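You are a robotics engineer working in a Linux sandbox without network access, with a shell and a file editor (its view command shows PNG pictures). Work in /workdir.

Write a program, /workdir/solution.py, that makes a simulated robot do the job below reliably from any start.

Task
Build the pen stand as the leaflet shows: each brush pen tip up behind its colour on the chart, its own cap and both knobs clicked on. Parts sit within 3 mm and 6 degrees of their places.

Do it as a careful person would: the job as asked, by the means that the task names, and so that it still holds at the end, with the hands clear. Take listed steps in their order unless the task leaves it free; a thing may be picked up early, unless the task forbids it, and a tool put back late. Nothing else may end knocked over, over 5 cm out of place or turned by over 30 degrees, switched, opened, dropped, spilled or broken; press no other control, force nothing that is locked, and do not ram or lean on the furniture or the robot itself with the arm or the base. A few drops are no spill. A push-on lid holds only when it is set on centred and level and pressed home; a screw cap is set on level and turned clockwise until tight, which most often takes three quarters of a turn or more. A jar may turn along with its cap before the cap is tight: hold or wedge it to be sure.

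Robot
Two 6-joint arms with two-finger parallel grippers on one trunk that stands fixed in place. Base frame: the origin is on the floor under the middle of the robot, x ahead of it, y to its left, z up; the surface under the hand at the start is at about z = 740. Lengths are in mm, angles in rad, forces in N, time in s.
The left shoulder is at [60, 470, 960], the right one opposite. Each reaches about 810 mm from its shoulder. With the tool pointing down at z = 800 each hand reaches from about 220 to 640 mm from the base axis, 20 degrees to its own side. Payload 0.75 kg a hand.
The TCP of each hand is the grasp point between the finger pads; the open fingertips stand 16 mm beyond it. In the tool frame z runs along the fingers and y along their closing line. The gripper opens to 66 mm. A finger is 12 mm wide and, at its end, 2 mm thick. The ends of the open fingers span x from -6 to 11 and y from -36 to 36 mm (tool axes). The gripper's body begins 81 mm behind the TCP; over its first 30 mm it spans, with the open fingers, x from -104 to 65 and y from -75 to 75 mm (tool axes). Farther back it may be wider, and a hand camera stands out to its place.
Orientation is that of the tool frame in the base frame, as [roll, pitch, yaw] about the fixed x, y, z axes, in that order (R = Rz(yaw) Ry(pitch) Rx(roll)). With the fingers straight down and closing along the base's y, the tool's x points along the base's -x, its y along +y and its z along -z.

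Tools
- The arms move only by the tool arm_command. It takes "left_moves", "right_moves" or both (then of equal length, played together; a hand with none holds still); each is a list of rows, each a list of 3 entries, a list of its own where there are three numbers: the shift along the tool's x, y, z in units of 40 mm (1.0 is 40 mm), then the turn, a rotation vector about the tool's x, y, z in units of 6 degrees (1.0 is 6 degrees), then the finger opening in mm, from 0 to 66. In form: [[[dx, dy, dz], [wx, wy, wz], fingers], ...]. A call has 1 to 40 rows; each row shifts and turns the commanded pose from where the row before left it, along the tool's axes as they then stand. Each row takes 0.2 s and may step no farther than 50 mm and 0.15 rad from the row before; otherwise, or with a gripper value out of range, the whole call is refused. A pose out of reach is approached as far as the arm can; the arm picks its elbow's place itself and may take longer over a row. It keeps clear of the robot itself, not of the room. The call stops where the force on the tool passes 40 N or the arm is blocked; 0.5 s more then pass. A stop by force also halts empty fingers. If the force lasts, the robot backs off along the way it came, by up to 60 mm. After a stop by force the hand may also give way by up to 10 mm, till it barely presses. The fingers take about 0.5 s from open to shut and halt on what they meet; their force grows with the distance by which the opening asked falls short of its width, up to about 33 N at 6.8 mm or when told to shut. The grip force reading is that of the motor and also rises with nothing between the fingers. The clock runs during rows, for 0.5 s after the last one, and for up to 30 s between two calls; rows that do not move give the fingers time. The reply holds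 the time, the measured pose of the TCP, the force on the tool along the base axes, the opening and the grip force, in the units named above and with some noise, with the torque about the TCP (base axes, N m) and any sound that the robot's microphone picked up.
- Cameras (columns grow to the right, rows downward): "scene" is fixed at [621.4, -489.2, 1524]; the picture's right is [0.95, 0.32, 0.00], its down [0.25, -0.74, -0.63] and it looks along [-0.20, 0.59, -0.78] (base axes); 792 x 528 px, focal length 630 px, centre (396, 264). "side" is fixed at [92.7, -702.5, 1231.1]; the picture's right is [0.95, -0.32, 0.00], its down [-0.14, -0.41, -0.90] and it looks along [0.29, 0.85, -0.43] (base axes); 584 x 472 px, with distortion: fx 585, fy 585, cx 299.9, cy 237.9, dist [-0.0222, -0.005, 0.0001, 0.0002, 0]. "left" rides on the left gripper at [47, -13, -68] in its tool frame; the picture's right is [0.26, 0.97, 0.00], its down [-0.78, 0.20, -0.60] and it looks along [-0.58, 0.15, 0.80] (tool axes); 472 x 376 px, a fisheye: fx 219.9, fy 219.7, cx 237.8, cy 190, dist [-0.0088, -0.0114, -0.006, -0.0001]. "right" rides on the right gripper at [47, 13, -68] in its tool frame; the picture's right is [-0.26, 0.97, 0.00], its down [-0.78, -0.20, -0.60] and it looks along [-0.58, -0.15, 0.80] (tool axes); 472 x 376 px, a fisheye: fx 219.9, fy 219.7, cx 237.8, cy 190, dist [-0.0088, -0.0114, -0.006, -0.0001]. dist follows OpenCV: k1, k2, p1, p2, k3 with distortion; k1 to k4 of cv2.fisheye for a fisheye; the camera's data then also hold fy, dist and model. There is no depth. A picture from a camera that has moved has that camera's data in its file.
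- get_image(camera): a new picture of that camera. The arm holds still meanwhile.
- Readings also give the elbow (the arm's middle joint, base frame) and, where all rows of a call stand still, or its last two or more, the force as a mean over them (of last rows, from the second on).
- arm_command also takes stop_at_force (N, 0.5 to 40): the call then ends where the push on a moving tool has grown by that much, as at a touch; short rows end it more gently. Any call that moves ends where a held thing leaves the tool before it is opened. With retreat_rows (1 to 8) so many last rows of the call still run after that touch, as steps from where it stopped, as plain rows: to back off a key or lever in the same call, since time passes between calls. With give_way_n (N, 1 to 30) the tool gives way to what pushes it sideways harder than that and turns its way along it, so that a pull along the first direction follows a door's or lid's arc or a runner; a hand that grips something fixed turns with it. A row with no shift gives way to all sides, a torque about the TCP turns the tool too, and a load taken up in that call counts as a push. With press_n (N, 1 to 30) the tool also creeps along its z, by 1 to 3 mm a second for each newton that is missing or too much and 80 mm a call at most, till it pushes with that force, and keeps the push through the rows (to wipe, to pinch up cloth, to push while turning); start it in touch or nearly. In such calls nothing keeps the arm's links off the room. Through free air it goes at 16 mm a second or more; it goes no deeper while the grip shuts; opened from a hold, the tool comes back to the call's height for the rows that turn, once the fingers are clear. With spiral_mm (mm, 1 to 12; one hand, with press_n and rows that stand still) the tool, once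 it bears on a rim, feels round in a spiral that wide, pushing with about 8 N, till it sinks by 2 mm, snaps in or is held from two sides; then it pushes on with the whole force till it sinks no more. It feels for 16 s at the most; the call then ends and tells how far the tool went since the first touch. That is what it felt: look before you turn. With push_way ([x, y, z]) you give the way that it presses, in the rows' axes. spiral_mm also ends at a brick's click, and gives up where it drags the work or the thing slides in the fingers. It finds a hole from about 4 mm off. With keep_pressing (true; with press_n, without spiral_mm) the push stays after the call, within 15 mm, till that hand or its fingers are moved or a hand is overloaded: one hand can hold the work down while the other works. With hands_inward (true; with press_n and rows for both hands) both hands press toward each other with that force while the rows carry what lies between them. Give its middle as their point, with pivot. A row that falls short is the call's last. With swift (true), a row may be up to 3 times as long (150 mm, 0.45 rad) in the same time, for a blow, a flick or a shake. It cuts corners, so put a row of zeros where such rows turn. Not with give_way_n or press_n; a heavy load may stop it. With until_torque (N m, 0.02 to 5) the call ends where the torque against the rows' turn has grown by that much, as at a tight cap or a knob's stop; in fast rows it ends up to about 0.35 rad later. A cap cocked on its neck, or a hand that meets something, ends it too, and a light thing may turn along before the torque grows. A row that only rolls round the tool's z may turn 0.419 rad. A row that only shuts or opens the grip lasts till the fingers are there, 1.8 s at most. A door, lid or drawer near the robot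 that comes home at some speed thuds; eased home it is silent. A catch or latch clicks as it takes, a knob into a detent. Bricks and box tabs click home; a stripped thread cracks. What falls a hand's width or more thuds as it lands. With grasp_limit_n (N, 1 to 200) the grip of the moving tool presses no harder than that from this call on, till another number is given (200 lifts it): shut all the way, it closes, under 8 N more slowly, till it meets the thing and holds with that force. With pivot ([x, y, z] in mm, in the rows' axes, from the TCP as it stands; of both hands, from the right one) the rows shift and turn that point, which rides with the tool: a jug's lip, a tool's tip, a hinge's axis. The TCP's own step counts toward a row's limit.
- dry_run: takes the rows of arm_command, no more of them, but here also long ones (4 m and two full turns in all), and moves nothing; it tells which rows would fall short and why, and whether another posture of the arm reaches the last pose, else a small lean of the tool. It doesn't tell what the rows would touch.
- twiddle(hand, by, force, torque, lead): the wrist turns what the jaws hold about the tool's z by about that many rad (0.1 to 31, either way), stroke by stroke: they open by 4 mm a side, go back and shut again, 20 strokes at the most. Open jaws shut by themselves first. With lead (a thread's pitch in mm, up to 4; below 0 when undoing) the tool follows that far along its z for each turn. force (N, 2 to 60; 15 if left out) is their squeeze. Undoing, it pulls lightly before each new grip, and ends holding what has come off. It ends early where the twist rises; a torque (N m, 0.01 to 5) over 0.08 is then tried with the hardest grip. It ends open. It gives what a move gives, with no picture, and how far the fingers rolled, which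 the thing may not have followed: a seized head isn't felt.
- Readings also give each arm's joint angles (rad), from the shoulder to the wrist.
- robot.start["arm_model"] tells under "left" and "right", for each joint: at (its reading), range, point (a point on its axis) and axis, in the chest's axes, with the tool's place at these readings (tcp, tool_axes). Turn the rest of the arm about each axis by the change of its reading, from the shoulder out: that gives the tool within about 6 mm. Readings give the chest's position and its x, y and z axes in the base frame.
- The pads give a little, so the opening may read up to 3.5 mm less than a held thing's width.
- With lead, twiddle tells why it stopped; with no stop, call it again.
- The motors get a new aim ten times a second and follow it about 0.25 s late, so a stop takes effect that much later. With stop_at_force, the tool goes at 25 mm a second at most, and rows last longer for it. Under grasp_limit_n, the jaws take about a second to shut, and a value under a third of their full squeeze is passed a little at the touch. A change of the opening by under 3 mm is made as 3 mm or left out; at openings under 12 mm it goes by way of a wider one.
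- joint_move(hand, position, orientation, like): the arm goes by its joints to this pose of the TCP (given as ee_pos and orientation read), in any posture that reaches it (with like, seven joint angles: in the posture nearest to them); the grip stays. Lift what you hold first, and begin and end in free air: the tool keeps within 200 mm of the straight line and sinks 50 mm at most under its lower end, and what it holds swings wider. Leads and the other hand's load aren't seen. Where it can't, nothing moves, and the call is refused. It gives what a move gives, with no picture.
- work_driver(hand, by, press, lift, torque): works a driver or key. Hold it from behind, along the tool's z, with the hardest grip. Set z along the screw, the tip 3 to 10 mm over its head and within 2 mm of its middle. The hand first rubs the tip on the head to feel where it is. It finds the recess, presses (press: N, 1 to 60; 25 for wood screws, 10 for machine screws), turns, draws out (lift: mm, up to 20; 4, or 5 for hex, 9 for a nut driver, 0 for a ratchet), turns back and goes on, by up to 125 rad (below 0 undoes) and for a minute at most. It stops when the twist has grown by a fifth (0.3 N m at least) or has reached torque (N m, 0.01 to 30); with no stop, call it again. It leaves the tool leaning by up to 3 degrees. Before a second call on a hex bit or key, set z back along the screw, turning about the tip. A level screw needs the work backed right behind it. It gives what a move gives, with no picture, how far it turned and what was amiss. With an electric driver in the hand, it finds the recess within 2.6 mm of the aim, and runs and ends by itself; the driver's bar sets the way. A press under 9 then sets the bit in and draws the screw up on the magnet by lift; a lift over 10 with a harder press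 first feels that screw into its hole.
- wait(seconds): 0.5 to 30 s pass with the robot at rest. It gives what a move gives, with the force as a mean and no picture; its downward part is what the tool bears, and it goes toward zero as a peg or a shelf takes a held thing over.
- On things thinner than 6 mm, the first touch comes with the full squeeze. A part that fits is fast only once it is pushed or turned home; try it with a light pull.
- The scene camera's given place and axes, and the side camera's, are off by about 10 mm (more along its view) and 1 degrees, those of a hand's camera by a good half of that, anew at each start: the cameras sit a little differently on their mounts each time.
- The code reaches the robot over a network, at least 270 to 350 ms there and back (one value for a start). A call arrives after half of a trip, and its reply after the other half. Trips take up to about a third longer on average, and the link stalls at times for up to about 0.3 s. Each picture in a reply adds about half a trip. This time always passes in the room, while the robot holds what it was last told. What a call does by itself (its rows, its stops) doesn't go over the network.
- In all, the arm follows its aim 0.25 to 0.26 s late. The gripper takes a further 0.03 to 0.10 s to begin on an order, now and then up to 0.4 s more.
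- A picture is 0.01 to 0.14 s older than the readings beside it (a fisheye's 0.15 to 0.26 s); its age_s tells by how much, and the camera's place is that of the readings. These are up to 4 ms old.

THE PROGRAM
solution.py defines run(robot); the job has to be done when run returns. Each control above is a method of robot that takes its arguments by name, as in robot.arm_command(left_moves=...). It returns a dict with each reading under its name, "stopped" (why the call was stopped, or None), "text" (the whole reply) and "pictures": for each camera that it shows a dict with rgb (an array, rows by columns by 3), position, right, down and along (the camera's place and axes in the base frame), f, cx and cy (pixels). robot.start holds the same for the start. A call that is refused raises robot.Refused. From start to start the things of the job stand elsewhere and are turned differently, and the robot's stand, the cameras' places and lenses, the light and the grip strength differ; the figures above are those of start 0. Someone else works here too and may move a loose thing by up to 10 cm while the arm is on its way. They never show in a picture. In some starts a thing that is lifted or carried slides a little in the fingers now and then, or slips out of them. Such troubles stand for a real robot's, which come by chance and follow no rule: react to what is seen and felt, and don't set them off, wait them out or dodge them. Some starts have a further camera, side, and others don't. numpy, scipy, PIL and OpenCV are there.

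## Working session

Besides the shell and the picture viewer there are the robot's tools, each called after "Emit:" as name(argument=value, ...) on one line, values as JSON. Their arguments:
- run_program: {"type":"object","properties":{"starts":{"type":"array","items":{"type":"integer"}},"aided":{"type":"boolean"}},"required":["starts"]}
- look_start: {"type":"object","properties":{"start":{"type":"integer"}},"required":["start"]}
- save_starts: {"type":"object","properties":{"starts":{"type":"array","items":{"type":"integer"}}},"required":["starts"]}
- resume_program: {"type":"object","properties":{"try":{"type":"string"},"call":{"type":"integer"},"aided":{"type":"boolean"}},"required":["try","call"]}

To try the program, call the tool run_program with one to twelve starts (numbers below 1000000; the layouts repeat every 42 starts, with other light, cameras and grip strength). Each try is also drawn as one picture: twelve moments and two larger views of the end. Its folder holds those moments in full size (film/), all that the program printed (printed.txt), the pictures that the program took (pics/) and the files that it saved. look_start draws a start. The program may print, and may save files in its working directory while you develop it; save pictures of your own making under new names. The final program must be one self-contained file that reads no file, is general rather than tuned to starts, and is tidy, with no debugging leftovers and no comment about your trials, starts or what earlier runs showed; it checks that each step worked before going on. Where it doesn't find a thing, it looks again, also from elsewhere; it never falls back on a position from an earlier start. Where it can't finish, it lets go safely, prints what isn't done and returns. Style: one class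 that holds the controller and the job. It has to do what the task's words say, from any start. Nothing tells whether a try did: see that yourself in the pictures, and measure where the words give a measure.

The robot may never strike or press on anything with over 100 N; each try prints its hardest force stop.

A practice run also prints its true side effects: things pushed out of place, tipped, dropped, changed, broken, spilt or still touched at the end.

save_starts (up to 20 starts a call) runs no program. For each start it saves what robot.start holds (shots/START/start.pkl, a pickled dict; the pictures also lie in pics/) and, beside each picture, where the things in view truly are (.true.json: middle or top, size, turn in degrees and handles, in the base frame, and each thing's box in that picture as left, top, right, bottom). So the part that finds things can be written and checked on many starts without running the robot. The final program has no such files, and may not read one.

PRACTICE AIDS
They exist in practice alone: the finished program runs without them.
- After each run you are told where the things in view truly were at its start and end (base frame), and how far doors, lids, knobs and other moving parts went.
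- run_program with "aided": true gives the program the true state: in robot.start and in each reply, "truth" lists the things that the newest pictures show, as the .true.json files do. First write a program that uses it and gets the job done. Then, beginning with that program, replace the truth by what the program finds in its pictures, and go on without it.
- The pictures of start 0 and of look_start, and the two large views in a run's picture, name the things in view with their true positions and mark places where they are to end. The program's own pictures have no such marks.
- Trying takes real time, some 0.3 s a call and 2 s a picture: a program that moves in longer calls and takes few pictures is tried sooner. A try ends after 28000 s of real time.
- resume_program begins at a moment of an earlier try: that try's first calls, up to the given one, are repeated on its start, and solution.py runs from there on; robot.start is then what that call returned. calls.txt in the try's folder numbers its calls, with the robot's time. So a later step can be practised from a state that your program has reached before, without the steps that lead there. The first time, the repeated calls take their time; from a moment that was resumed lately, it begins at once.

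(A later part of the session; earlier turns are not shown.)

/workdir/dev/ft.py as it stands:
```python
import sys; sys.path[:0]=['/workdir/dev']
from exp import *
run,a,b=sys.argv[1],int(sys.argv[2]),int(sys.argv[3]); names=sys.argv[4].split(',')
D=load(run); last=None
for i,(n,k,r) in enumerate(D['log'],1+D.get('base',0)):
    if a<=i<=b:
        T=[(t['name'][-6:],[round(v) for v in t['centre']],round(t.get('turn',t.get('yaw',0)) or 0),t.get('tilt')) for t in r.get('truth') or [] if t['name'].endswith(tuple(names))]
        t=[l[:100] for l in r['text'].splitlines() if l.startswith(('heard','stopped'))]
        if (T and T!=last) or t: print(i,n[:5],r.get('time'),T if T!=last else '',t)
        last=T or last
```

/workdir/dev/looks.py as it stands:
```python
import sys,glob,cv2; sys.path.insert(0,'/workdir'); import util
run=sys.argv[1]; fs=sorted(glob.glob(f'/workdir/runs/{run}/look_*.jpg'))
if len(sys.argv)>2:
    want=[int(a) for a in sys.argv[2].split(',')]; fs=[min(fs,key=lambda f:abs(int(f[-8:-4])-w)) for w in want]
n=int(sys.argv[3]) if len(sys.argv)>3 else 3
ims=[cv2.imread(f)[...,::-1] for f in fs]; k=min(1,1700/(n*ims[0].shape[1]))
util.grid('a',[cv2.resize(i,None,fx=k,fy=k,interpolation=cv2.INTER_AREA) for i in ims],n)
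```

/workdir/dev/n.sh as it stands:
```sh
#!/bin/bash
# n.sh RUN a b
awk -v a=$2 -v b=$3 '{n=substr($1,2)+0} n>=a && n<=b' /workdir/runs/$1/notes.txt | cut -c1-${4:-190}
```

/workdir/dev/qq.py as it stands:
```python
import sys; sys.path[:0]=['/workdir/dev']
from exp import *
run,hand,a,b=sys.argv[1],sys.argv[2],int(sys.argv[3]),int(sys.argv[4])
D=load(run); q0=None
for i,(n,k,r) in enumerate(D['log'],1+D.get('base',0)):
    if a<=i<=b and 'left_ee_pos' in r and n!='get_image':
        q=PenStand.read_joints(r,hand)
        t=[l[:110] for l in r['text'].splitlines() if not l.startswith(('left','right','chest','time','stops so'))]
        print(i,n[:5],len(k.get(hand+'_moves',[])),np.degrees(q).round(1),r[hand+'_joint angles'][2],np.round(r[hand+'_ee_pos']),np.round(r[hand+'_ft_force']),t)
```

Emit:
run_program(starts=[54,18,20,21,22,25,26,29], aided=true)

```text
start 54: the program ran to its end; ended at 1376 s after 753 calls; force stops 0; side effects: none; picture: runs/038_start54/film.png
truly, at the start (base frame, mm): pen stand foot middle [557.0, 6.0, 752.0], turned -92.0 degrees; pillar middle [648.0, 4.0, 776.0], turned -164.0 degrees; pillar middle [474.0, -399.0, 776.0], turned -128.0 degrees; pen deck middle [462.0, -176.0, 756.0], turned -88.0 degrees; colour chart middle [650.0, 168.0, 765.0], turned -86.0 degrees; red brush pen middle [388.0, 128.0, 759.0], turned -93.0 degrees; orange brush pen middle [393.0, 236.0, 759.0], turned -93.0 degrees; yellow brush pen middle [384.0, 55.0, 759.0], turned -93.0 degrees; green brush pen middle [391.0, 200.0, 759.0], turned -93.0 degrees; blue brush pen middle [395.0, 271.0, 759.0], turned -93.0 degrees; purple brush pen middle [386.0, 91.0, 759.0], turned -93.0 degrees; pink brush pen middle [389.0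, 163.0, 759.0], turned -93.0 degrees; pillar knob middle [555.0, -244.0, 765.0], turned -69.0 degrees; pillar knob middle [577.0, -300.0, 765.0], turned -69.0 degrees; red brush pen cap middle [363.0, -94.0, 768.0], turned -90.0 degrees; orange brush pen cap middle [364.0, -214.0, 768.0], turned -90.0 degrees
truly, at the end (base frame, mm): pen stand foot middle [557.0, 6.0, 752.0], turned -91.0 degrees; pillar middle [568.0, 136.0, 787.0], turned -103.0 degrees; pillar middle [561.0, -124.0, 787.0], turned -37.0 degrees; pen deck middle [564.0, 6.0, 808.0], turned -91.0 degrees; colour chart middle [622.0, 171.0, 751.0], turned -86.0 degrees; red brush pen middle [567.0, 102.0, 818.0], turned -79.0 degrees; orange brush pen middle [566.0, 69.0, 818.0], turned -81.0 degrees; yellow brush pen middle [565.0, 37.0, 819.0], turned -61.0 degrees; green brush pen middle [565.0, 6.0, 818.0], turned -102.0 degrees; blue brush pen middle [563.0, -27.0, 819.0], turned -95.0 degrees; purple brush pen middle [562.0, -58.0, 819.0], turned -130.0 degrees; pink brush pen middle [562.0, -90.0, 818.0], turned -109.0 degrees; pillar knob middle [568.0, 136.0, 821.0], turned 36.0 degrees; pillar knob middle [561.0, -124.0, 821.0], turned -78.0 degrees; red brush pen cap middle [567.0, 101.0, 878.0], turned -46.0 degrees; orange brush pen cap middle [566.0, 69.0, 878.0], turned -150.0 degrees
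227 the chart is not where it should be
Trouble: the chart is not to be seen.
Trouble: the chart is not to be seen.
Not in place: chart
calls 753 real 3046 robot 1269 cpu 1611 MB 478

start 18: the program ran to its end; ended at 1336 s after 710 calls; force stops 0; side effects: none; picture: runs/038_start18/film.png
truly, at the start (base frame, mm): pen stand foot middle [500.0, 39.0, 752.0], turned -90.0 degrees; pillar middle [322.0, -303.0, 776.0], turned -91.0 degrees; pillar middle [474.0, -220.0, 776.0], turned 8.0 degrees; pen deck middle [410.0, -141.0, 756.0], turned -93.0 degrees; colour chart middle [594.0, 191.0, 765.0], turned -91.0 degrees; red brush pen middle [359.0, 165.0, 759.0], turned -92.0 degrees; orange brush pen middle [362.0, 273.0, 759.0], turned -92.0 degrees; yellow brush pen middle [356.0, 92.0, 759.0], turned -92.0 degrees; green brush pen middle [361.0, 237.0, 759.0], turned -92.0 degrees; blue brush pen middle [363.0, 308.0, 759.0], turned -92.0 degrees; purple brush pen middle [357.0, 128.0, 759.0], turned -92.0 degrees; pink brush pen middle [360.0, 200.0, 759.0], turned -92.0 degrees; pillar knob middle [532.0, -158.0, 765.0], turned -91.0 degrees; pillar knob middle [531.0, -218.0, 765.0], turned -91.0 degrees; red brush pen cap middle [320.0, -52.0, 768.0], turned -98.0 degrees; orange brush pen cap middle [303.0, -171.0, 768.0], turned -98.0 degrees
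truly, at the end (base frame, mm): pen stand foot middle [500.0, 39.0, 752.0], turned -89.0 degrees; pillar middle [509.0, -91.0, 787.0], turned 12.0 degrees; pillar middle [506.0, 169.0, 787.0], turned 124.0 degrees; pen deck middle [507.0, 39.0, 808.0], turned -89.0 degrees; colour chart middle [474.0, 39.0, 770.0], turned -89.0 degrees; red brush pen middle [507.0, 134.0, 818.0], turned -179.0 degrees; orange brush pen middle [507.0, 102.0, 818.0], turned -80.0 degrees; yellow brush pen middle [507.0, 71.0, 818.0], turned -68.0 degrees; green brush pen middle [508.0, 39.0, 818.0], turned -98.0 degrees; blue brush pen middle [508.0, 6.0, 818.0], turned -105.0 degrees; purple brush pen middle [509.0, -25.0, 819.0], turned -99.0 degrees; pink brush pen middle [509.0, -57.0, 818.0], turned -80.0 degrees; pillar knob middle [506.0, 169.0, 821.0], turned -56.0 degrees; pillar knob middle [509.0, -91.0, 821.0], turned -90.0 degrees; red brush pen cap middle [507.0, 134.0, 878.0], turned -66.0 degrees; orange brush pen cap middle [507.0, 102.0, 878.0], turned -97.0 degrees
The pen stand is built.
calls 710 real 1598 robot 1334 cpu 160 MB 419

start 20: the program ran to its end; ended at 1586 s after 828 calls; force stops 0; side effects: none; picture: runs/038_start20/film.png
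truly, at the start (base frame, mm): pen stand foot middle [573.0, -33.0, 752.0], turned -91.0 degrees; pillar middle [681.0, -94.0, 776.0], turned 68.0 degrees; pillar middle [531.0, -219.0, 776.0], turned -53.0 degrees; pen deck middle [454.0, -190.0, 756.0], turned -93.0 degrees; colour chart middle [664.0, 175.0, 765.0], turned -88.0 degrees; red brush pen middle [417.0, 74.0, 759.0], turned -84.0 degrees; orange brush pen middle [405.0, 182.0, 759.0], turned -84.0 degrees; yellow brush pen middle [426.0, 2.0, 759.0], turned -84.0 degrees; green brush pen middle [409.0, 146.0, 759.0], turned -84.0 degrees; blue brush pen middle [401.0, 216.0, 759.0], turned -84.0 degrees; purple brush pen middle [422.0, 38.0, 759.0], turned -84.0 degrees; pink brush pen middle [414.0, 109.0, 759.0], turned -84.0 degrees; pillar knob middle [599.0, -243.0, 765.0], turned -76.0 degrees; pillar knob middle [613.0, -302.0, 765.0], turned -76.0 degrees; red brush pen cap middle [386.0, -171.0, 768.0], turned -89.0 degrees; orange brush pen cap middle [388.0, -291.0, 768.0], turned -89.0 degrees
truly, at the end (base frame, mm): pen stand foot middle [570.0, -35.0, 752.0], turned -90.0 degrees; pillar middle [577.0, 96.0, 787.0], turned 146.0 degrees; pillar middle [578.0, -164.0, 787.0], turned -56.0 degrees; pen deck middle [577.0, -35.0, 808.0], turned -90.0 degrees; colour chart middle [544.0, -35.0, 770.0], turned -90.0 degrees; red brush pen middle [578.0, 62.0, 818.0], turned -79.0 degrees; orange brush pen middle [577.0, 30.0, 818.0], turned -101.0 degrees; yellow brush pen middle [577.0, -3.0, 818.0], turned -90.0 degrees; green brush pen middle [578.0, -34.0, 818.0], turned -124.0 degrees; blue brush pen middle [578.0, -67.0, 818.0], turned -108.0 degrees; purple brush pen middle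 [578.0, -98.0, 818.0], turned -106.0 degrees; pink brush pen middle [578.0, -131.0, 818.0], turned -53.0 degrees; pillar knob middle [577.0, 96.0, 821.0], turned -97.0 degrees; pillar knob middle [578.0, -164.0, 821.0], turned -59.0 degrees; red brush pen cap middle [578.0, 62.0, 878.0], turned 167.0 degrees; orange brush pen cap middle [577.0, 30.0, 878.0], turned 137.0 degrees
527 the right hand does not get to the pink pen
622 the right hand does not get to the red cap
633 the left hand does not get to the red cap
The pen stand is built.
calls 828 real 1888 robot 1612 cpu 165 MB 430

start 21: the program ran to its end; ended at 2008 s after 974 calls; force stops 0; side effects: none; picture: runs/038_start21/film.png
truly, at the start (base frame, mm): pen stand foot middle [475.0, -13.0, 752.0], turned -87.0 degrees; pillar middle [450.0, -194.0, 776.0], turned -68.0 degrees; pillar middle [574.0, -159.0, 776.0], turned 158.0 degrees; pen deck middle [360.0, -186.0, 756.0], turned -94.0 degrees; colour chart middle [602.0, 120.0, 765.0], turned -91.0 degrees; red brush pen middle [300.0, 77.0, 759.0], turned -83.0 degrees; orange brush pen middle [287.0, 184.0, 759.0], turned -83.0 degrees; yellow brush pen middle [309.0, 4.0, 759.0], turned -83.0 degrees; green brush pen middle [291.0, 148.0, 759.0], turned -83.0 degrees; blue brush pen middle [283.0, 219.0, 759.0], turned -83.0 degrees; purple brush pen middle [305.0, 40.0, 759.0], turned -83.0 degrees; pink brush pen middle [296.0, 112.0, 759.0], turned -83.0 degrees; pillar knob middle [510.0, -254.0, 765.0], turned -103.0 degrees; pillar knob middle [497.0, -312.0, 765.0], turned -103.0 degrees; red brush pen cap middle [258.0, -161.0, 768.0], turned -80.0 degrees; orange brush pen cap middle [279.0, -279.0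, 768.0], turned -80.0 degrees
truly, at the end (base frame, mm): pen stand foot middle [475.0, -14.0, 752.0], turned -87.0 degrees; pillar middle [490.0, -144.0, 787.0], turned -95.0 degrees; pillar middle [476.0, 116.0, 787.0], turned 104.0 degrees; pen deck middle [483.0, -14.0, 808.0], turned 93.0 degrees; colour chart middle [449.0, -16.0, 770.0], turned -87.0 degrees; red brush pen middle [478.0, 82.0, 818.0], turned -76.0 degrees; orange brush pen middle [480.0, 49.0, 818.0], turned -96.0 degrees; yellow brush pen middle [482.0, 18.0, 818.0], turned -89.0 degrees; green brush pen middle [483.0, -15.0, 818.0], turned -98.0 degrees; blue brush pen middle [484.0, -46.0, 818.0], turned -78.0 degrees; purple brush pen middle [486.0, -78.0, 818.0], turned -123.0 degrees; pink brush pen middle [488.0, -110.0, 818.0], turned -127.0 degrees; pillar knob middle [476.0, 116.0, 821.0], turned -34.0 degrees; pillar knob middle [490.0, -144.0, 821.0], turned -82.0 degrees; red brush pen cap middle [478.0, 82.0, 878.0], turned 132.0 degrees; orange brush pen cap middle [480.0, 49.0, 878.0], turned 175.0 degrees
166 the pillar slid in the fingers
214 the pillar slid in the fingers
248 the pillar slid in the fingers
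297 the pillar slid in the fingers
Trouble: the pillar does not get to its place.
311 the pillar is not where it should be
The pen stand is built.
calls 974 real 2408 robot 2057 cpu 232 MB 458

start 22: the program ran to its end; ended at 1261 s after 687 calls; force stops 0; side effects: none; picture: runs/038_start22/film.png
truly, at the start (base frame, mm): pen stand foot middle [460.0, 82.0, 752.0], turned -89.0 degrees; pillar middle [617.0, 50.0, 776.0], turned 150.0 degrees; pillar middle [570.0, -7.0, 776.0], turned -61.0 degrees; pen deck middle [368.0, -80.0, 756.0], turned -83.0 degrees; colour chart middle [586.0, 206.0, 765.0], turned -117.0 degrees; red brush pen middle [295.0, 188.0, 759.0], turned -83.0 degrees; orange brush pen middle [282.0, 295.0, 759.0], turned -83.0 degrees; yellow brush pen middle [305.0, 116.0, 759.0], turned -83.0 degrees; green brush pen middle [286.0, 259.0, 759.0], turned -83.0 degrees; blue brush pen middle [277.0, 330.0, 759.0], turned -83.0 degrees; purple brush pen middle [300.0, 151.0, 759.0], turned -83.0 degrees; pink brush pen middle [291.0, 223.0, 759.0], turned -83.0 degrees; pillar knob middle [502.0, -173.0, 765.0], turned -97.0 degrees; pillar knob middle [495.0, -233.0, 765.0], turned -97.0 degrees; red brush pen cap middle [256.0, -63.0, 768.0], turned -85.0 degrees; orange brush pen cap middle [267.0, -183.0, 768.0], turned -85.0 degrees
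truly, at the end (base frame, mm): pen stand foot middle [460.0, 82.0, 752.0], turned -89.0 degrees; pillar middle [467.0, 212.0, 787.0], turned -148.0 degrees; pillar middle [470.0, -48.0, 787.0], turned -123.0 degrees; pen deck middle [468.0, 81.0, 808.0], turned -89.0 degrees; colour chart middle [434.0, 81.0, 770.0], turned -89.0 degrees; red brush pen middle [467.0, 177.0, 818.0], turned -77.0 degrees; orange brush pen middle [468.0, 145.0, 818.0], turned -84.0 degrees; yellow brush pen middle [468.0, 113.0, 818.0], turned -68.0 degrees; green brush pen middle [469.0, 82.0, 818.0], turned -83.0 degrees; blue brush pen middle [468.0, 49.0, 818.0], turned -65.0 degrees; purple brush pen middle [469.0, 17.0, 818.0], turned -83.0 degrees; pink brush pen middle [469.0, -14.0, 818.0], turned -82.0 degrees; pillar knob middle [467.0, 212.0, 821.0], turned -94.0 degrees; pillar knob middle [470.0, -48.0, 821.0], turned -23.0 degrees; red brush pen cap middle [467.0, 177.0, 878.0], turned -7.0 degrees; orange brush pen cap middle [468.0, 145.0, 878.0], turned -80.0 degrees
165 the knob is not where it should be
The pen stand is built.
calls 687 real 1533 robot 1264 cpu 163 MB 443

start 25: the program ran to its end; ended at 1251 s after 697 calls; force stops 0; side effects: none; picture: runs/038_start25/film.png
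truly, at the start (base frame, mm): pen stand foot middle [514.0, 34.0, 752.0], turned -88.0 degrees; pillar middle [533.0, -340.0, 776.0], turned -53.0 degrees; pillar middle [477.0, -250.0, 776.0], turned -150.0 degrees; pen deck middle [399.0, -89.0, 756.0], turned -99.0 degrees; colour chart middle [619.0, 189.0, 765.0], turned -88.0 degrees; red brush pen middle [330.0, 184.0, 759.0], turned -88.0 degrees; orange brush pen middle [327.0, 292.0, 759.0], turned -88.0 degrees; yellow brush pen middle [332.0, 111.0, 759.0], turned -88.0 degrees; green brush pen middle [328.0, 256.0, 759.0], turned -88.0 degrees; blue brush pen middle [326.0, 327.0, 759.0], turned -88.0 degrees; purple brush pen middle [331.0, 147.0, 759.0], turned -88.0 degrees; pink brush pen middle [329.0, 219.0, 759.0], turned -88.0 degrees; pillar knob middle [547.0, -216.0, 765.0], turned -89.0 degrees; pillar knob middle [549.0, -276.0, 765.0], turned -89.0 degrees; red brush pen cap middle [301.0, -59.0, 768.0], turned -94.0 degrees; orange brush pen cap middle [292.0, -178.0, 768.0], turned -94.0 degrees
truly, at the end (base frame, mm): pen stand foot middle [514.0, 34.0, 752.0], turned -88.0 degrees; pillar middle [526.0, -95.0, 787.0], turned 41.0 degrees; pillar middle [518.0, 164.0, 787.0], turned -11.0 degrees; pen deck middle [522.0, 34.0, 808.0], turned -88.0 degrees; colour chart middle [488.0, 33.0, 770.0], turned -88.0 degrees; red brush pen middle [519.0, 130.0, 818.0], turned -76.0 degrees; orange brush pen middle [519.0, 99.0, 818.0], turned -77.0 degrees; yellow brush pen middle [521.0, 66.0, 818.0], turned -100.0 degrees; green brush pen middle [522.0, 34.0, 818.0], turned -99.0 degrees; blue brush pen middle [523.0, 2.0, 818.0], turned -99.0 degrees; purple brush pen middle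 [525.0, -30.0, 818.0], turned -114.0 degrees; pink brush pen middle [526.0, -61.0, 819.0], turned -117.0 degrees; pillar knob middle [518.0, 164.0, 821.0], turned -9.0 degrees; pillar knob middle [526.0, -95.0, 821.0], turned -60.0 degrees; red brush pen cap middle [519.0, 130.0, 878.0], turned -62.0 degrees; orange brush pen cap middle [519.0, 99.0, 878.0], turned -78.0 degrees
The pen stand is built.
calls 697 real 1511 robot 1254 cpu 145 MB 427

start 26: the program ran to its end; ended at 1283 s after 700 calls; force stops 0; side effects: none; picture: runs/038_start26/film.png
truly, at the start (base frame, mm): pen stand foot middle [472.0, 34.0, 752.0], turned -94.0 degrees; pillar middle [306.0, -339.0, 776.0], turned -126.0 degrees; pillar middle [519.0, -314.0, 776.0], turned -100.0 degrees; pen deck middle [350.0, -157.0, 756.0], turned -91.0 degrees; colour chart middle [556.0, 263.0, 765.0], turned -90.0 degrees; red brush pen middle [290.0, 182.0, 759.0], turned -97.0 degrees; orange brush pen middle [303.0, 289.0, 759.0], turned -97.0 degrees; yellow brush pen middle [281.0, 110.0, 759.0], turned -97.0 degrees; green brush pen middle [298.0, 253.0, 759.0], turned -97.0 degrees; blue brush pen middle [307.0, 324.0, 759.0], turned -97.0 degrees; purple brush pen middle [285.0, 145.0, 759.0], turned -97.0 degrees; pink brush pen middle [294.0, 217.0, 759.0], turned -97.0 degrees; pillar knob middle [474.0, -174.0, 765.0], turned -99.0 degrees; pillar knob middle [465.0, -233.0, 765.0], turned -99.0 degrees; red brush pen cap middle [280.0, -35.0, 768.0], turned -92.0 degrees; orange brush pen cap middle [276.0, -155.0, 768.0], turned -92.0 degrees
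truly, at the end (base frame, mm): pen stand foot middle [473.0, 34.0, 752.0], turned -94.0 degrees; pillar middle [471.0, -96.0, 787.0], turned -83.0 degrees; pillar middle [490.0, 163.0, 787.0], turned 29.0 degrees; pen deck middle [480.0, 34.0, 808.0], turned 86.0 degrees; colour chart middle [447.0, 36.0, 770.0], turned -94.0 degrees; red brush pen middle [488.0, 129.0, 818.0], turned 172.0 degrees; orange brush pen middle [486.0, 97.0, 818.0], turned 177.0 degrees; yellow brush pen middle [483.0, 65.0, 818.0], turned -68.0 degrees; green brush pen middle [481.0, 33.0, 818.0], turned -83.0 degrees; blue brush pen middle [478.0, 2.0, 818.0], turned -69.0 degrees; purple brush pen middle [476.0, -30.0, 818.0], turned -85.0 degrees; pink brush pen middle [473.0, -62.0, 818.0], turned -84.0 degrees; pillar knob middle [490.0, 163.0, 821.0], turned -14.0 degrees; pillar knob middle [471.0, -96.0, 821.0], turned -73.0 degrees; red brush pen cap middle [488.0, 129.0, 878.0], turned -51.0 degrees; orange brush pen cap middle [486.0, 97.0, 878.0], turned -82.0 degrees
The pen stand is built.
calls 700 real 1605 robot 1312 cpu 166 MB 422

start 29: the program ran to its end; ended at 1199 s after 642 calls; force stops 0; side effects: none; picture: runs/038_start29/film.png
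truly, at the start (base frame, mm): pen stand foot middle [465.0, 125.0, 752.0], turned -96.0 degrees; pillar middle [584.0, 6.0, 776.0], turned 42.0 degrees; pillar middle [595.0, -162.0, 776.0], turned 1.0 degrees; pen deck middle [361.0, -59.0, 756.0], turned -86.0 degrees; colour chart middle [615.0, 267.0, 765.0], turned -88.0 degrees; red brush pen middle [309.0, 266.0, 759.0], turned -86.0 degrees; orange brush pen middle [301.0, 374.0, 759.0], turned -86.0 degrees; yellow brush pen middle [314.0, 193.0, 759.0], turned -86.0 degrees; green brush pen middle [304.0, 338.0, 759.0], turned -86.0 degrees; blue brush pen middle [299.0, 409.0, 759.0], turned -86.0 degrees; purple brush pen middle [311.0, 229.0, 759.0], turned -86.0 degrees; pink brush pen middle [306.0, 301.0, 759.0], turned -86.0 degrees; pillar knob middle [455.0, -115.0, 765.0], turned -83.0 degrees; pillar knob middle [463.0, -175.0, 765.0], turned -83.0 degrees; red brush pen cap middle [274.0, 31.0, 768.0], turned -89.0 degrees; orange brush pen cap middle [276.0, -89.0, 768.0], turned -89.0 degrees
truly, at the end (base frame, mm): pen stand foot middle [465.0, 125.0, 752.0], turned -96.0 degrees; pillar middle [485.0, 253.0, 787.0], turned 115.0 degrees; pillar middle [460.0, -5.0, 787.0], turned 28.0 degrees; pen deck middle [472.0, 124.0, 808.0], turned -96.0 degrees; colour chart middle [438.0, 128.0, 770.0], turned -96.0 degrees; red brush pen middle [482.0, 220.0, 818.0], turned 170.0 degrees; orange brush pen middle [479.0, 188.0, 818.0], turned -57.0 degrees; yellow brush pen middle [476.0, 156.0, 818.0], turned -60.0 degrees; green brush pen middle [473.0, 124.0, 818.0], turned -61.0 degrees; blue brush pen middle [470.0, 92.0, 818.0], turned -69.0 degrees; purple brush pen middle [466.0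, 61.0, 818.0], turned -68.0 degrees; pink brush pen middle [464.0, 29.0, 818.0], turned -85.0 degrees; pillar knob middle [485.0, 253.0, 821.0], turned -146.0 degrees; pillar knob middle [460.0, -5.0, 821.0], turned -19.0 degrees; red brush pen cap middle [482.0, 220.0, 878.0], turned -65.0 degrees; orange brush pen cap middle [479.0, 188.0, 878.0], turned -50.0 degrees
The pen stand is built.
calls 642 real 1482 robot 1202 cpu 166 MB 428
```

```bash
cd /workdir; dev/n.sh 038_start54 215 232 200; python3 dev/ft.py 038_start54 218 229 chart; python3 dev/qq.py 038_start54 left 218 229
```

```text
[215]   down [1.1 0.6 -0.6 0.4 -0.5 -0.1] F [4.9 2.8 5.4]
[219]  seated r knob 1.30 0.54 True true [561, -125, 821] t0 est [559.9 -126.1 821.1]
[219] === done knob 407
[219] plan chart take  left grip 8.00 [-98.8 0.0 44.3] lean 11.35 q [18.0 59.0 45.0 5.0 65.0 -70.0] gape 16 cost 3.59
[224]  look l chart 0.86 0.87 true [650, 168, 765] t0 est [649.5 166.7 765.4]
[224] off 22 [0.0 -0.6 0.5 0.7 -0.1 0.0]
[225] off 0 [-0.2 -0.8 1.3 0.1 0.1 0.2]
[227]    TEXT ['stopped in row 6 (left hand): the held thing left the tool; the commanded pose is now the ']
[227] TROUBLE the chart is not where it should be
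218 arm_c 406.9 [(' chart', [650, 168, 765], -86, 0)] []
226 arm_c 421.9 [(' chart', [651, 168, 766], -86, 8)] []
227 arm_c 424.5 [(' chart', [622, 171, 751], -86, 118)] ['stopped in row 6 (left hand): the held thing left the tool; the commanded pose is now the measured o']
218 arm_c 0 [ 28.4 -13.2 116.6  -4.5  68.4  31. ] 0.0 [340. 335. 999.] [ 1. -0. -0.] []
220 arm_c 0 [ 28.4 -13.2 116.6  -4.5  68.3  31. ] 0.0 [340. 335. 999.] [1. 0. 0.] []
221 arm_c 14 [ 17.4  54.   45.3   5.5  70.6 -69. ] 0.0 [636. 270. 844.] [-8.  2.  0.] []
223 arm_c 4 [ 17.6  57.2  45.6   5.2  67.2 -69.2] 0.0 [638. 268. 810.] [-2.  0.  1.] []
225 arm_c 5 [ 17.9  59.4  45.7   4.8  64.4 -69.1] 0.0 [640. 266. 788.] [ 1. -0.  2.] []
226 arm_c 4 [ 17.9  59.4  45.8   4.8  64.2 -69.1] 0.0 [641. 266. 787.] [2. 1. 5.] []
227 arm_c 6 [ 17.9  56.8  43.3   4.7  69.3 -68.7] 0.0 [641. 266. 826.] [ 5. -2. -0.] ['stopped in row 6 (left hand): the held thing left the tool; the commanded pose is now the measured one']
228 arm_c 4 [ 17.9  56.8  43.3   4.7  69.3 -68.7] 0.0 [641. 266. 826.] [-6.  2. -0.] []
229 arm_c 14 [ 36.2  40.1  69.4 -11.1  47.7  27.1] 0.0 [561. 139. 869.] [ 1. -1.  1.] []
```

```bash
cd /workdir; dev/n.sh 038_start21 78 170 170 | grep -v "  down" | head -70
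```

```text
[78]  track r f0.97 [] [1.7 -0.1 2.3 -0.1 0.1 -0.0] doubt 3.23 w 16.40 true [475, 118, 805] t3 est [467.6 122.8 806.7]
[80]  track l f1.00 [0.91] [2.3 -0.2 4.1 -0.3 -1.0 0.0] doubt 0.73 w 16.40 true [475, 117, 806] t3 est [467.2 122.4 808.9]
[86]   above [0.4 -0.2 1.3 -0.1 0.0 -0.3] F [-4.6 -8.3 1.6]
[89]    TEXT ['the right tool went since the first touch: [-1.5, -0.3, -0.6]']
[91]  track r f0.91 [] [2.3 -0.2 4.1 -0.3 -1.0 0.0] doubt 2.31 w 16.40 true [476, 116, 800] t2 est [469.0 121.2 802.6]
[91]   felt [0.1 2.9 14.1 1.4 -0.9 -0.8] F [-0.9 -1.1 6.6]
[93]  track r f0.91 [] [2.3 -0.2 4.2 -0.3 -1.0 0.0] doubt 3.17 w 16.40 true [474, 116, 800] t1 est [466.6 120.6 802.5]
[95]  track l f1.00 [0.92] [2.6 -0.1 3.9 0.0 -1.5 0.0] doubt 0.75 w 16.40 true [474, 115, 800] t1 est [466.5 120.4 802.7]
[102]   above [-0.8 1.3 -1.9 0.2 -0.1 0.1] F [-3.0 -3.9 4.3]
[104]    TEXT ['the right tool went since the first touch: [-0.5, 2.2, -10.5]', 'stopped in row 2 (right hand): it sank and bears again, or is held from two sides; the co
[105]  track r f0.89 [] [2.6 -0.1 4.0 0.0 -1.5 0.0] doubt 2.32 w 16.40 true [476, 118, 790] t3 est [468.2 122.7 792.0]
[105]   felt [-0.7 3.8 3.4 0.1 -0.5 -0.7] F [-1.0 -1.0 6.1]
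[107]  track r f0.94 [] [2.6 -0.1 4.0 0.0 -1.5 0.0] doubt 3.18 w 16.40 true [477, 119, 804] t2 est [469.0 123.6 806.1]
[109]  track l f1.00 [0.93] [1.1 -0.2 5.0 -0.3 1.5 0.0] doubt 0.71 w 16.40 true [477, 119, 804] t2 est [469.5 123.9 807.6]
[114]   above [0.4 0.6 0.5 0.2 -0.2 0.1] F [0.9 1.9 1.6]
[116]    TEXT ['the right tool went since the first touch: [-0.6, -1.0, -0.3]']
[118]  track r f0.84 f0.84 [] [1.5 1.9 5.0 -0.3 1.5 0.0] doubt 2.28 w 16.60 true [478, 113, 800] t0 est [469.4 119.6 803.1]
[118]   felt [0.8 1.4 14.4 1.3 -1.2 0.7] F [-0.9 -1.3 6.8]
[120]  track r f0.87 [] [1.0 -0.2 5.1 -0.3 1.5 0.0] doubt 3.13 w 16.60 true [478, 112, 800] t0 est [469.5 116.5 803.1]
[122]  track l f1.00 [0.78, 0.8, 0.68] [0.7 -0.3 4.6 -0.3 3.1 -0.0] doubt 0.77 w 16.60 true [478, 112, 800] t0 est [470.1 116.8 802.7]
[124]   above [-0.4 -0.7 -1.4 -0.2 0.1 -0.1] F [3.2 5.0 -2.2]
[130]  seated r pillar 0.99 0.43 False true [476, 117, 787] t0 est [469.0 119.3 788.7]
[130] === done pillar 306
[130] plan pillar take  right grip 0.00 [2.5 0.0 30.0] lean 0.09 q [36.0 40.0 87.0 -0.0 53.0 -9.0] gape 16 cost 0.70
[135]  look r pillar 0.94 0.95 true [450, -194, 776] t0 est [445.5 -192.4 775.9]
[135] off 22 [3.0 0.7 5.9 -0.3 0.5 0.2]
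[138] off 0 [0.0 -0.1 1.3 -0.1 -0.0 0.1]
[141]  track r [] [-0.3 0.0 0.7 0.0 0.1 0.0] doubt 2.37 w 16.60 true [452, -197, 819] t0 est [445.1 -193.2 818.1]
[141] plan pillar put GOAL right grip 0.14 [2.7 0.0 29.3] lean 0.14 q [38.0 50.0 65.0 0.0 65.0 4.0] gape 16 cost 1.16
[143]  track r f1.00 [] [-0.3 0.0 0.7 0.0 0.1 0.0] doubt 2.53 w 16.60 true [490, -146, 822] t1 est [482.8 -141.9 822.4]
[145]  track r f1.00 [] [-0.3 0.0 0.7 0.0 0.1 0.0] doubt 2.99 w 16.60 true [490, -145, 808] t0 est [483.7 -140.9 808.2]
[147]  track l f1.00 [0.92] [-1.7 -0.1 2.2 0.0 -0.3 -0.0] doubt 0.76 w 16.60 true [490, -145, 807] t0 est [482.0 -142.1 808.5]
[150]   above [0.1 -0.2 -0.9 -0.1 0.1 0.1] F [2.8 2.1 -3.4]
[153]    TEXT ['the right tool went since the first touch: [-0.3, 0.0, -2.3]']
[155]  track r f1.00 [] [-1.7 -0.1 2.1 0.0 -0.3 -0.0] doubt 2.24 w 16.60 true [493, -144, 800] t1 est [485.1 -140.5 798.9]
[155]   felt [1.0 0.7 10.7 0.9 -0.6 -0.1] F [0.3 -0.3 7.9]
[157]  track r f1.00 [] [-1.7 -0.1 2.1 0.0 -0.3 -0.0] doubt 3.06 w 16.60 true [492, -144, 803] t0 est [484.2 -141.1 802.2]
[159]  track l f0.99 [0.9] [-2.0 -0.2 4.5 -0.1 -0.1 -0.0] doubt 0.73 w 16.60 true [493, -144, 804] t0 est [483.8 -140.7 805.5]
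[159]   above [-0.3 -0.0 1.3 0.3 -0.1 0.0] F [-0.2 0.4 -2.9]
[162]    TEXT ['the right tool went since the first touch: [2.2, 1.2, -1.0]']
[164]  track r f1.00 [] [-2.0 -0.2 4.4 -0.1 -0.1 -0.0] doubt 2.18 w 16.60 true [495, -144, 800] t1 est [487.3 -140.2 800.3]
[164]   felt [2.2 0.3 12.1 -0.0 1.1 1.1] F [-0.4 -1.6 9.9]
[166]  track r f1.00 [] [-2.0 -0.2 4.4 -0.1 -0.1 -0.0] doubt 2.98 w 16.60 true [494, -145, 801] t1 est [485.8 -141.7 801.1]
[166] TROUBLE the pillar slid in the fingers
[167] plan pillar put  right grip 0.19 [4.6 0.1 25.6] lean 0.19 q [60.0 40.0 88.0 0.0 52.0 -0.0] gape 16 cost 0.70
[170]  track r f0.98 [] [-2.0 -0.2 4.4 -0.1 -0.1 -0.0] doubt 3.44 w 16.60 true [302, -69, 797] t0 est [293.1 -67.3 796.8]
```

```bash
cd /workdir; for f in runs/0[23]*/notes.txt; do awk -v r=$(echo $f|cut -d/ -f2) '/\] plan /{p=$0} /left the tool/{split(p,a," grip "); print r,$1,$5,$6,"|",a[1]}' $f; done | cut -c1-120; ls runs | grep -c '^0[23]'; for f in runs/0[23]*/notes.txt; do grep -c "plan chart take" $f; done | paste -sd+ | bc; cat runs/0[23]*/notes.txt | grep -c "plan .* take"
```

```text
027_start0 [218] row 4 | [217] plan knob put GOAL right
027_start0 [218] hand was | [217] plan knob put GOAL right
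027_start15 [539] row 4 | [538] plan orange cap put GOAL left
027_start15 [539] hand was | [538] plan orange cap put GOAL left
033_start2 [70] row 3 | [67] plan pillar put GOAL left
033_start2 [158] row 4 | [149] plan deck put GOAL left
033_start3 [506] row 1 | [505] plan chart put GOAL right
034_start8 [186] 'stopped in | [185] plan knob put  right
038_start21 [406] row 4 | [395] plan deck put GOAL right
038_start54 [227] row 6 | [219] plan chart take  left
93
901bash: bc: command not found
```

```bash
cd /workdir; python3 dev/looks.py 038_start21 141,143,147,155,159,164 3
```

```text
(no output)
```

View /workdir/v/a.png

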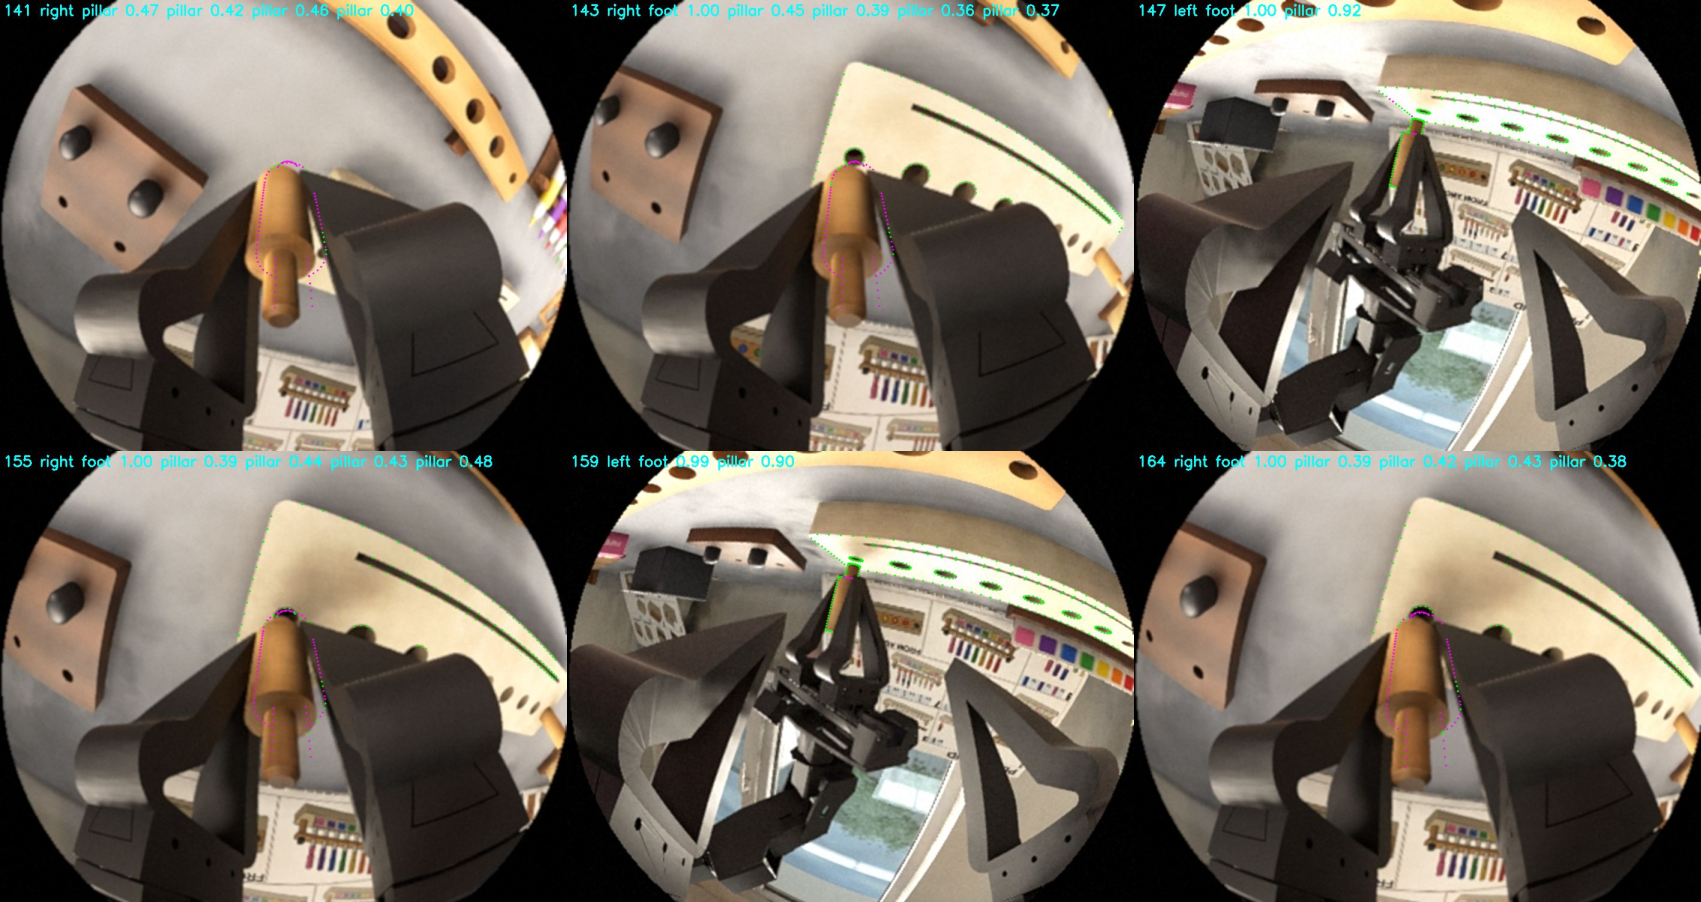

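```bash
cd /workdir; sed -n 1,165p src/d_filter.py | sed -n 12,165p; sed -n 186,246p src/d_filter.py
```

```text
class PenStand:
    """The controller of both arms, and the job."""

    def __init__(self, robot):
        self.robot = robot
        self.cov = np.zeros((0, 0))
        self.nodes = []
        self.arms = {hand: self.new_arm(hand) for hand in HANDS}
        self.foot = self.new_node("foot", FOOT)
        self.pillars = [self.new_node("pillar", PILLAR) for _ in PILLAR_X]
        self.deck = self.new_node("deck", DECK)
        self.knobs = [self.new_node("knob", KNOB) for _ in PILLAR_X]
        self.chart = self.new_node("chart", CHART)
        self.pens = [self.new_node(colour + " pen", PEN[colour]) for colour in COLOURS]
        self.caps = [self.new_node(colour + " cap", CAP[colour]) for colour in COLOURS]
        self.parts, self.done = [node for node in self.nodes if node.shape], [self.foot]
        unexplored = solid(block(150, 900, -900, 900, 0, 75), pitch=300)
        self.furniture = [(STAND, np.eye(4)), (unexplored, shift(z=TABLE))]
        self.lenses = {hand: robot.start["pictures"][hand] for hand in HANDS}
        self.reading, self.clicked, self.shunned = robot.start, False, []
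        self.adopt(robot.start)

    # ------------------------------------------------------------ what is where

    def new_node(self, name, shape=None, parent=None, local=None, error=np.zeros(6)):
        """Adds six states to the filter: the pose of a thing in its parent's frame."""
        node = Record(name=name, shape=shape, parent=parent, local=local, misses=[],
                      at=slice(len(self.cov), len(self.cov) + 6))
        self.cov = block_diag(self.cov, np.diag(error ** 2))
        self.nodes.append(node)
        return node

    def new_arm(self, hand):
        start, picture = self.robot.start, self.robot.start["pictures"][hand]
        axes = np.array([picture[way] for way in ("right", "down", "along")]).T
        camera = frame(Rotation.from_matrix(axes).as_matrix(), picture["position"])
        q = self.read_joints(start, hand)
        mount = inv(forward(hand, q)) @ camera
        joints = self.new_node("joints", error=JOINT_ERROR)
        tool = self.new_node("tool", None, hand, np.eye(4), WOBBLE)
        return Record(
            q=q, width=OPEN, opening=OPEN, offsets=np.zeros(6), joints=joints,
            tool=tool, camera=self.new_node("camera", None, tool, mount, MOUNT_ERROR),
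            aim=q - play(hand, q).mean(0), more_play=np.zeros((2, 6)), holds=None, grip=None)

    @staticmethod
    def read_joints(reading, hand):
        """The six joint angles, steadied by the finer reading of the tool's pose."""
        axes = Rotation.from_euler("xyz", reading[hand + "_orientation"]).as_matrix()
        read = frame(axes, reading[hand + "_ee_pos"])
        q = np.delete(reading[hand + "_joint angles"], 2)
        slopes, stiffness = jacobian(hand, q), np.diag(1 / spread(0.1, 0.03) ** 2)
        return q + np.linalg.solve(slopes.T @ stiffness @ slopes + np.eye(6) / 0.001 ** 2,
                                   slopes.T @ stiffness @ between(forward(hand, q), read))

    def adopt(self, reading):
        for hand, arm in self.arms.items():
            arm.width = reading[hand + "_gripper_width"]
            self.suppose(hand, self.read_joints(reading, hand))

    def suppose(self, hand, q):
        """Takes an arm to stand at these readings. Its wobble fades as it moves."""
        arm = self.arms[hand]
        moved, arm.q = abs(q - arm.q).max(), q
        if moved > 0.0015:
            self.fade(arm.tool, np.eye(4), 0.9 * np.exp(-moved / 0.6), WOBBLE)

    def fade(self, node, usual, kept, error):
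        """Keeps a share of how far a node is off its usual pose, and allows for new errors."""
        node.local = usual @ motion(kept * between(usual, node.local))
        self.cov[node.at] *= kept
        self.cov[:, node.at] *= kept
        self.loosen(node, np.sqrt(1 - kept ** 2) * error)

    def pose(self, node):
        if node.parent is None:
            return node.local
        if node.parent in HANDS:
            arm = self.arms[node.parent]
            return forward(node.parent, arm.q + arm.offsets) @ node.local
        return self.pose(node.parent) @ node.local

    def middle(self, part):
        return apply(self.pose(part), part.shape.solid.cloud.mean(0))

    def sensitivity(self, node):
        """How a node's pose follows the states of the filter."""
        rows = np.zeros((6, len(self.cov)))
        if node.parent in HANDS:
            arm = self.arms[node.parent]
            rows[:, arm.joints.at] = jacobian(node.parent, arm.q + arm.offsets)
        elif node.parent:
            rows = adjoint(inv(node.local)) @ self.sensitivity(node.parent)
        rows[:, node.at] += np.eye(6)
        return rows

    def relation(self, base, node):
        """A node's pose in another's frame, and how that follows the states."""
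        pose = inv(self.pose(base)) @ self.pose(node)
        return pose, self.sensitivity(node) - adjoint(inv(pose)) @ self.sensitivity(base)

    def loosen(self, node, error):
        self.cov[node.at, node.at] += np.diag(error ** 2)

    def assume(self, node, parent, local, error):
        """Forgets what was known of a node and starts from a new guess."""
        node.parent, node.local = parent, local
        self.cov[node.at] = self.cov[:, node.at] = 0
        self.loosen(node, error)

    def correct(self, change):
        for arm in self.arms.values():
            arm.offsets = arm.offsets + change[arm.joints.at]
        for node in self.nodes:
            if node.local is not None:
                node.local = node.local @ motion(change[node.at])

    def narrow(self, rows, told):
        """Lessens the uncertainty by the information that a picture told about a pose."""
        shared = rows @ self.cov
        cov = shared @ rows.T + np.diag(MODEL_ERROR ** 2)
        self.cov = self.cov - shared.T @ np.linalg.solve(np.eye(6) + told @ cov, told) @ shared
        self.cov = (self.cov + self.cov.T) / 2

    def belief(self):
        return (self.cov.copy(), [(node.parent, node.local) for node in self.nodes],
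                [(arm.offsets, arm.q) for arm in self.arms.values()])

    def believe(self, belief):
        self.cov = belief[0].copy()
        for node, (parent, local) in zip(self.nodes, belief[1]):
            node.parent, node.local = parent, local
        for arm, (offsets, q) in zip(self.arms.values(), belief[2]):
            arm.offsets, arm.q = offsets, q

    def solids(self, but=(), seen_by=None):
        """The hands and all known parts as (solid, pose) pairs."""
        things = [(arm.tool, gripper(round(arm.width + 1.4 * bool(arm.holds)), hand != seen_by))
                  for hand, arm in self.arms.items()]
        things += [(part, part.shape.solid) for part in self.parts if part.local is not None]
        return [(body, self.pose(node)) for node, body in things if node not in but]

    # ------------------------------------------------------------ seeing

    def take_view(self, hand):
        picture = self.robot.get_image(camera=hand)["pictures"][hand]
        return self.new_view(hand, picture, self.reading)

    def new_view(self, hand, picture, reading):
        rgb = cv2.GaussianBlur(np.float32(picture["rgb"]), (0, 0), 0.6)
        return Record(hand=hand, rgb=rgb, lens=picture, reading=reading,
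                      pose=self.pose(self.arms[hand].camera))

    def prepare(self, view):
    def outline(self, view, node, pose):
        """The edges of a node, at a pose in the camera's frame, that the picture can show."""
        eye = inv(pose)[:3, 3]
        arm = self.arms[view.hand]
        groups = node.shape.edges(eye) if node.shape else finger_edges(arm.width)
        if not groups:
            return None
        points, tangents, outward = (np.vstack([g[k] for g in groups]) for k in range(3))
        materials = np.concatenate([[g[3]] * len(g[0]) for g in groups])
        aside = np.cross(tangents, points - eye)
        keep = framed(view, project(view, apply(pose, points)))
        keep &= norm(aside, axis=1) > 0.15 * norm(points - eye, axis=1)
        aside = unit(aside) * np.sign((aside * outward).sum(1, keepdims=True))
        aside *= 2.2 * norm(points - eye, axis=1, keepdims=True) / view.lens["f"]
        is_round = bool(node.shape and node.shape.round)
        if is_round:
            keep &= ~hidden(eye, points + aside, gather([(node.shape.solid, np.eye(4))]))
        others, world = gather(self.solids([node], view.hand)), self.pose(arm.camera) @ pose
        for side in (aside, -aside):
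            keep[keep] &= ~hidden(apply(world, eye), apply(world, (points + side)[keep]), others)
        if keep.sum() < 10:
            return None
        return Record(points=points[keep], tangents=tangents[keep], outward=outward[keep],
                      materials=materials[keep], worth=1 - 0.8 * np.isin(materials[keep], FAINT),
                      round=is_round)

    def match(self, view, node, enough=0.55):
        """Fits a node to a picture and, if it fits, learns from that.

        Gives the share of its edges that were found, or None if it is out of sight.
        """
        camera, before = self.arms[view.hand].camera, self.belief()
        # A part in the camera's own hand shows the same errors in every picture.
        trust = 0.25 if node is self.arms[view.hand].holds else 1.0
        for last in (False, True):
            pose, rows = self.relation(camera, node)
            cov = rows @ self.cov @ rows.T + np.diag(MODEL_ERROR ** 2)
            edges, fits = self.outline(view, node, pose), []
            guesses = [rough_fit(view, edges, pose, cov) if edges and not last else np.zeros(6)]
            if node in (self.foot, self.deck) and cov[0, 0] > 4 ** 2 and not last:
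                # A row of holes also fits when it is one hole off.
                guesses += [guesses[0] + (pitch, 0, 0, 0, 0, 0) for pitch in (-32, 32)]
            for step in guesses:
                if step.any():
                    edges = self.outline(view, node, pose @ motion(step))
                if edges:
                    fits.append(fine_fit(view, edges, pose, cov, step, trust))
            if not fits:
                self.believe(before)
                return None
            step, told, share = max(fits, key=lambda fit: fit[2])
            pull = np.linalg.solve(cov, step)
            if share < enough or step @ pull > 40:
                self.believe(before)
                return min(share, enough - 0.01)
            self.correct(self.cov @ rows.T @ pull)
            if (abs(step) < spread(3, 1.5)).all():
                break
        self.narrow(rows, told)
        return share
```

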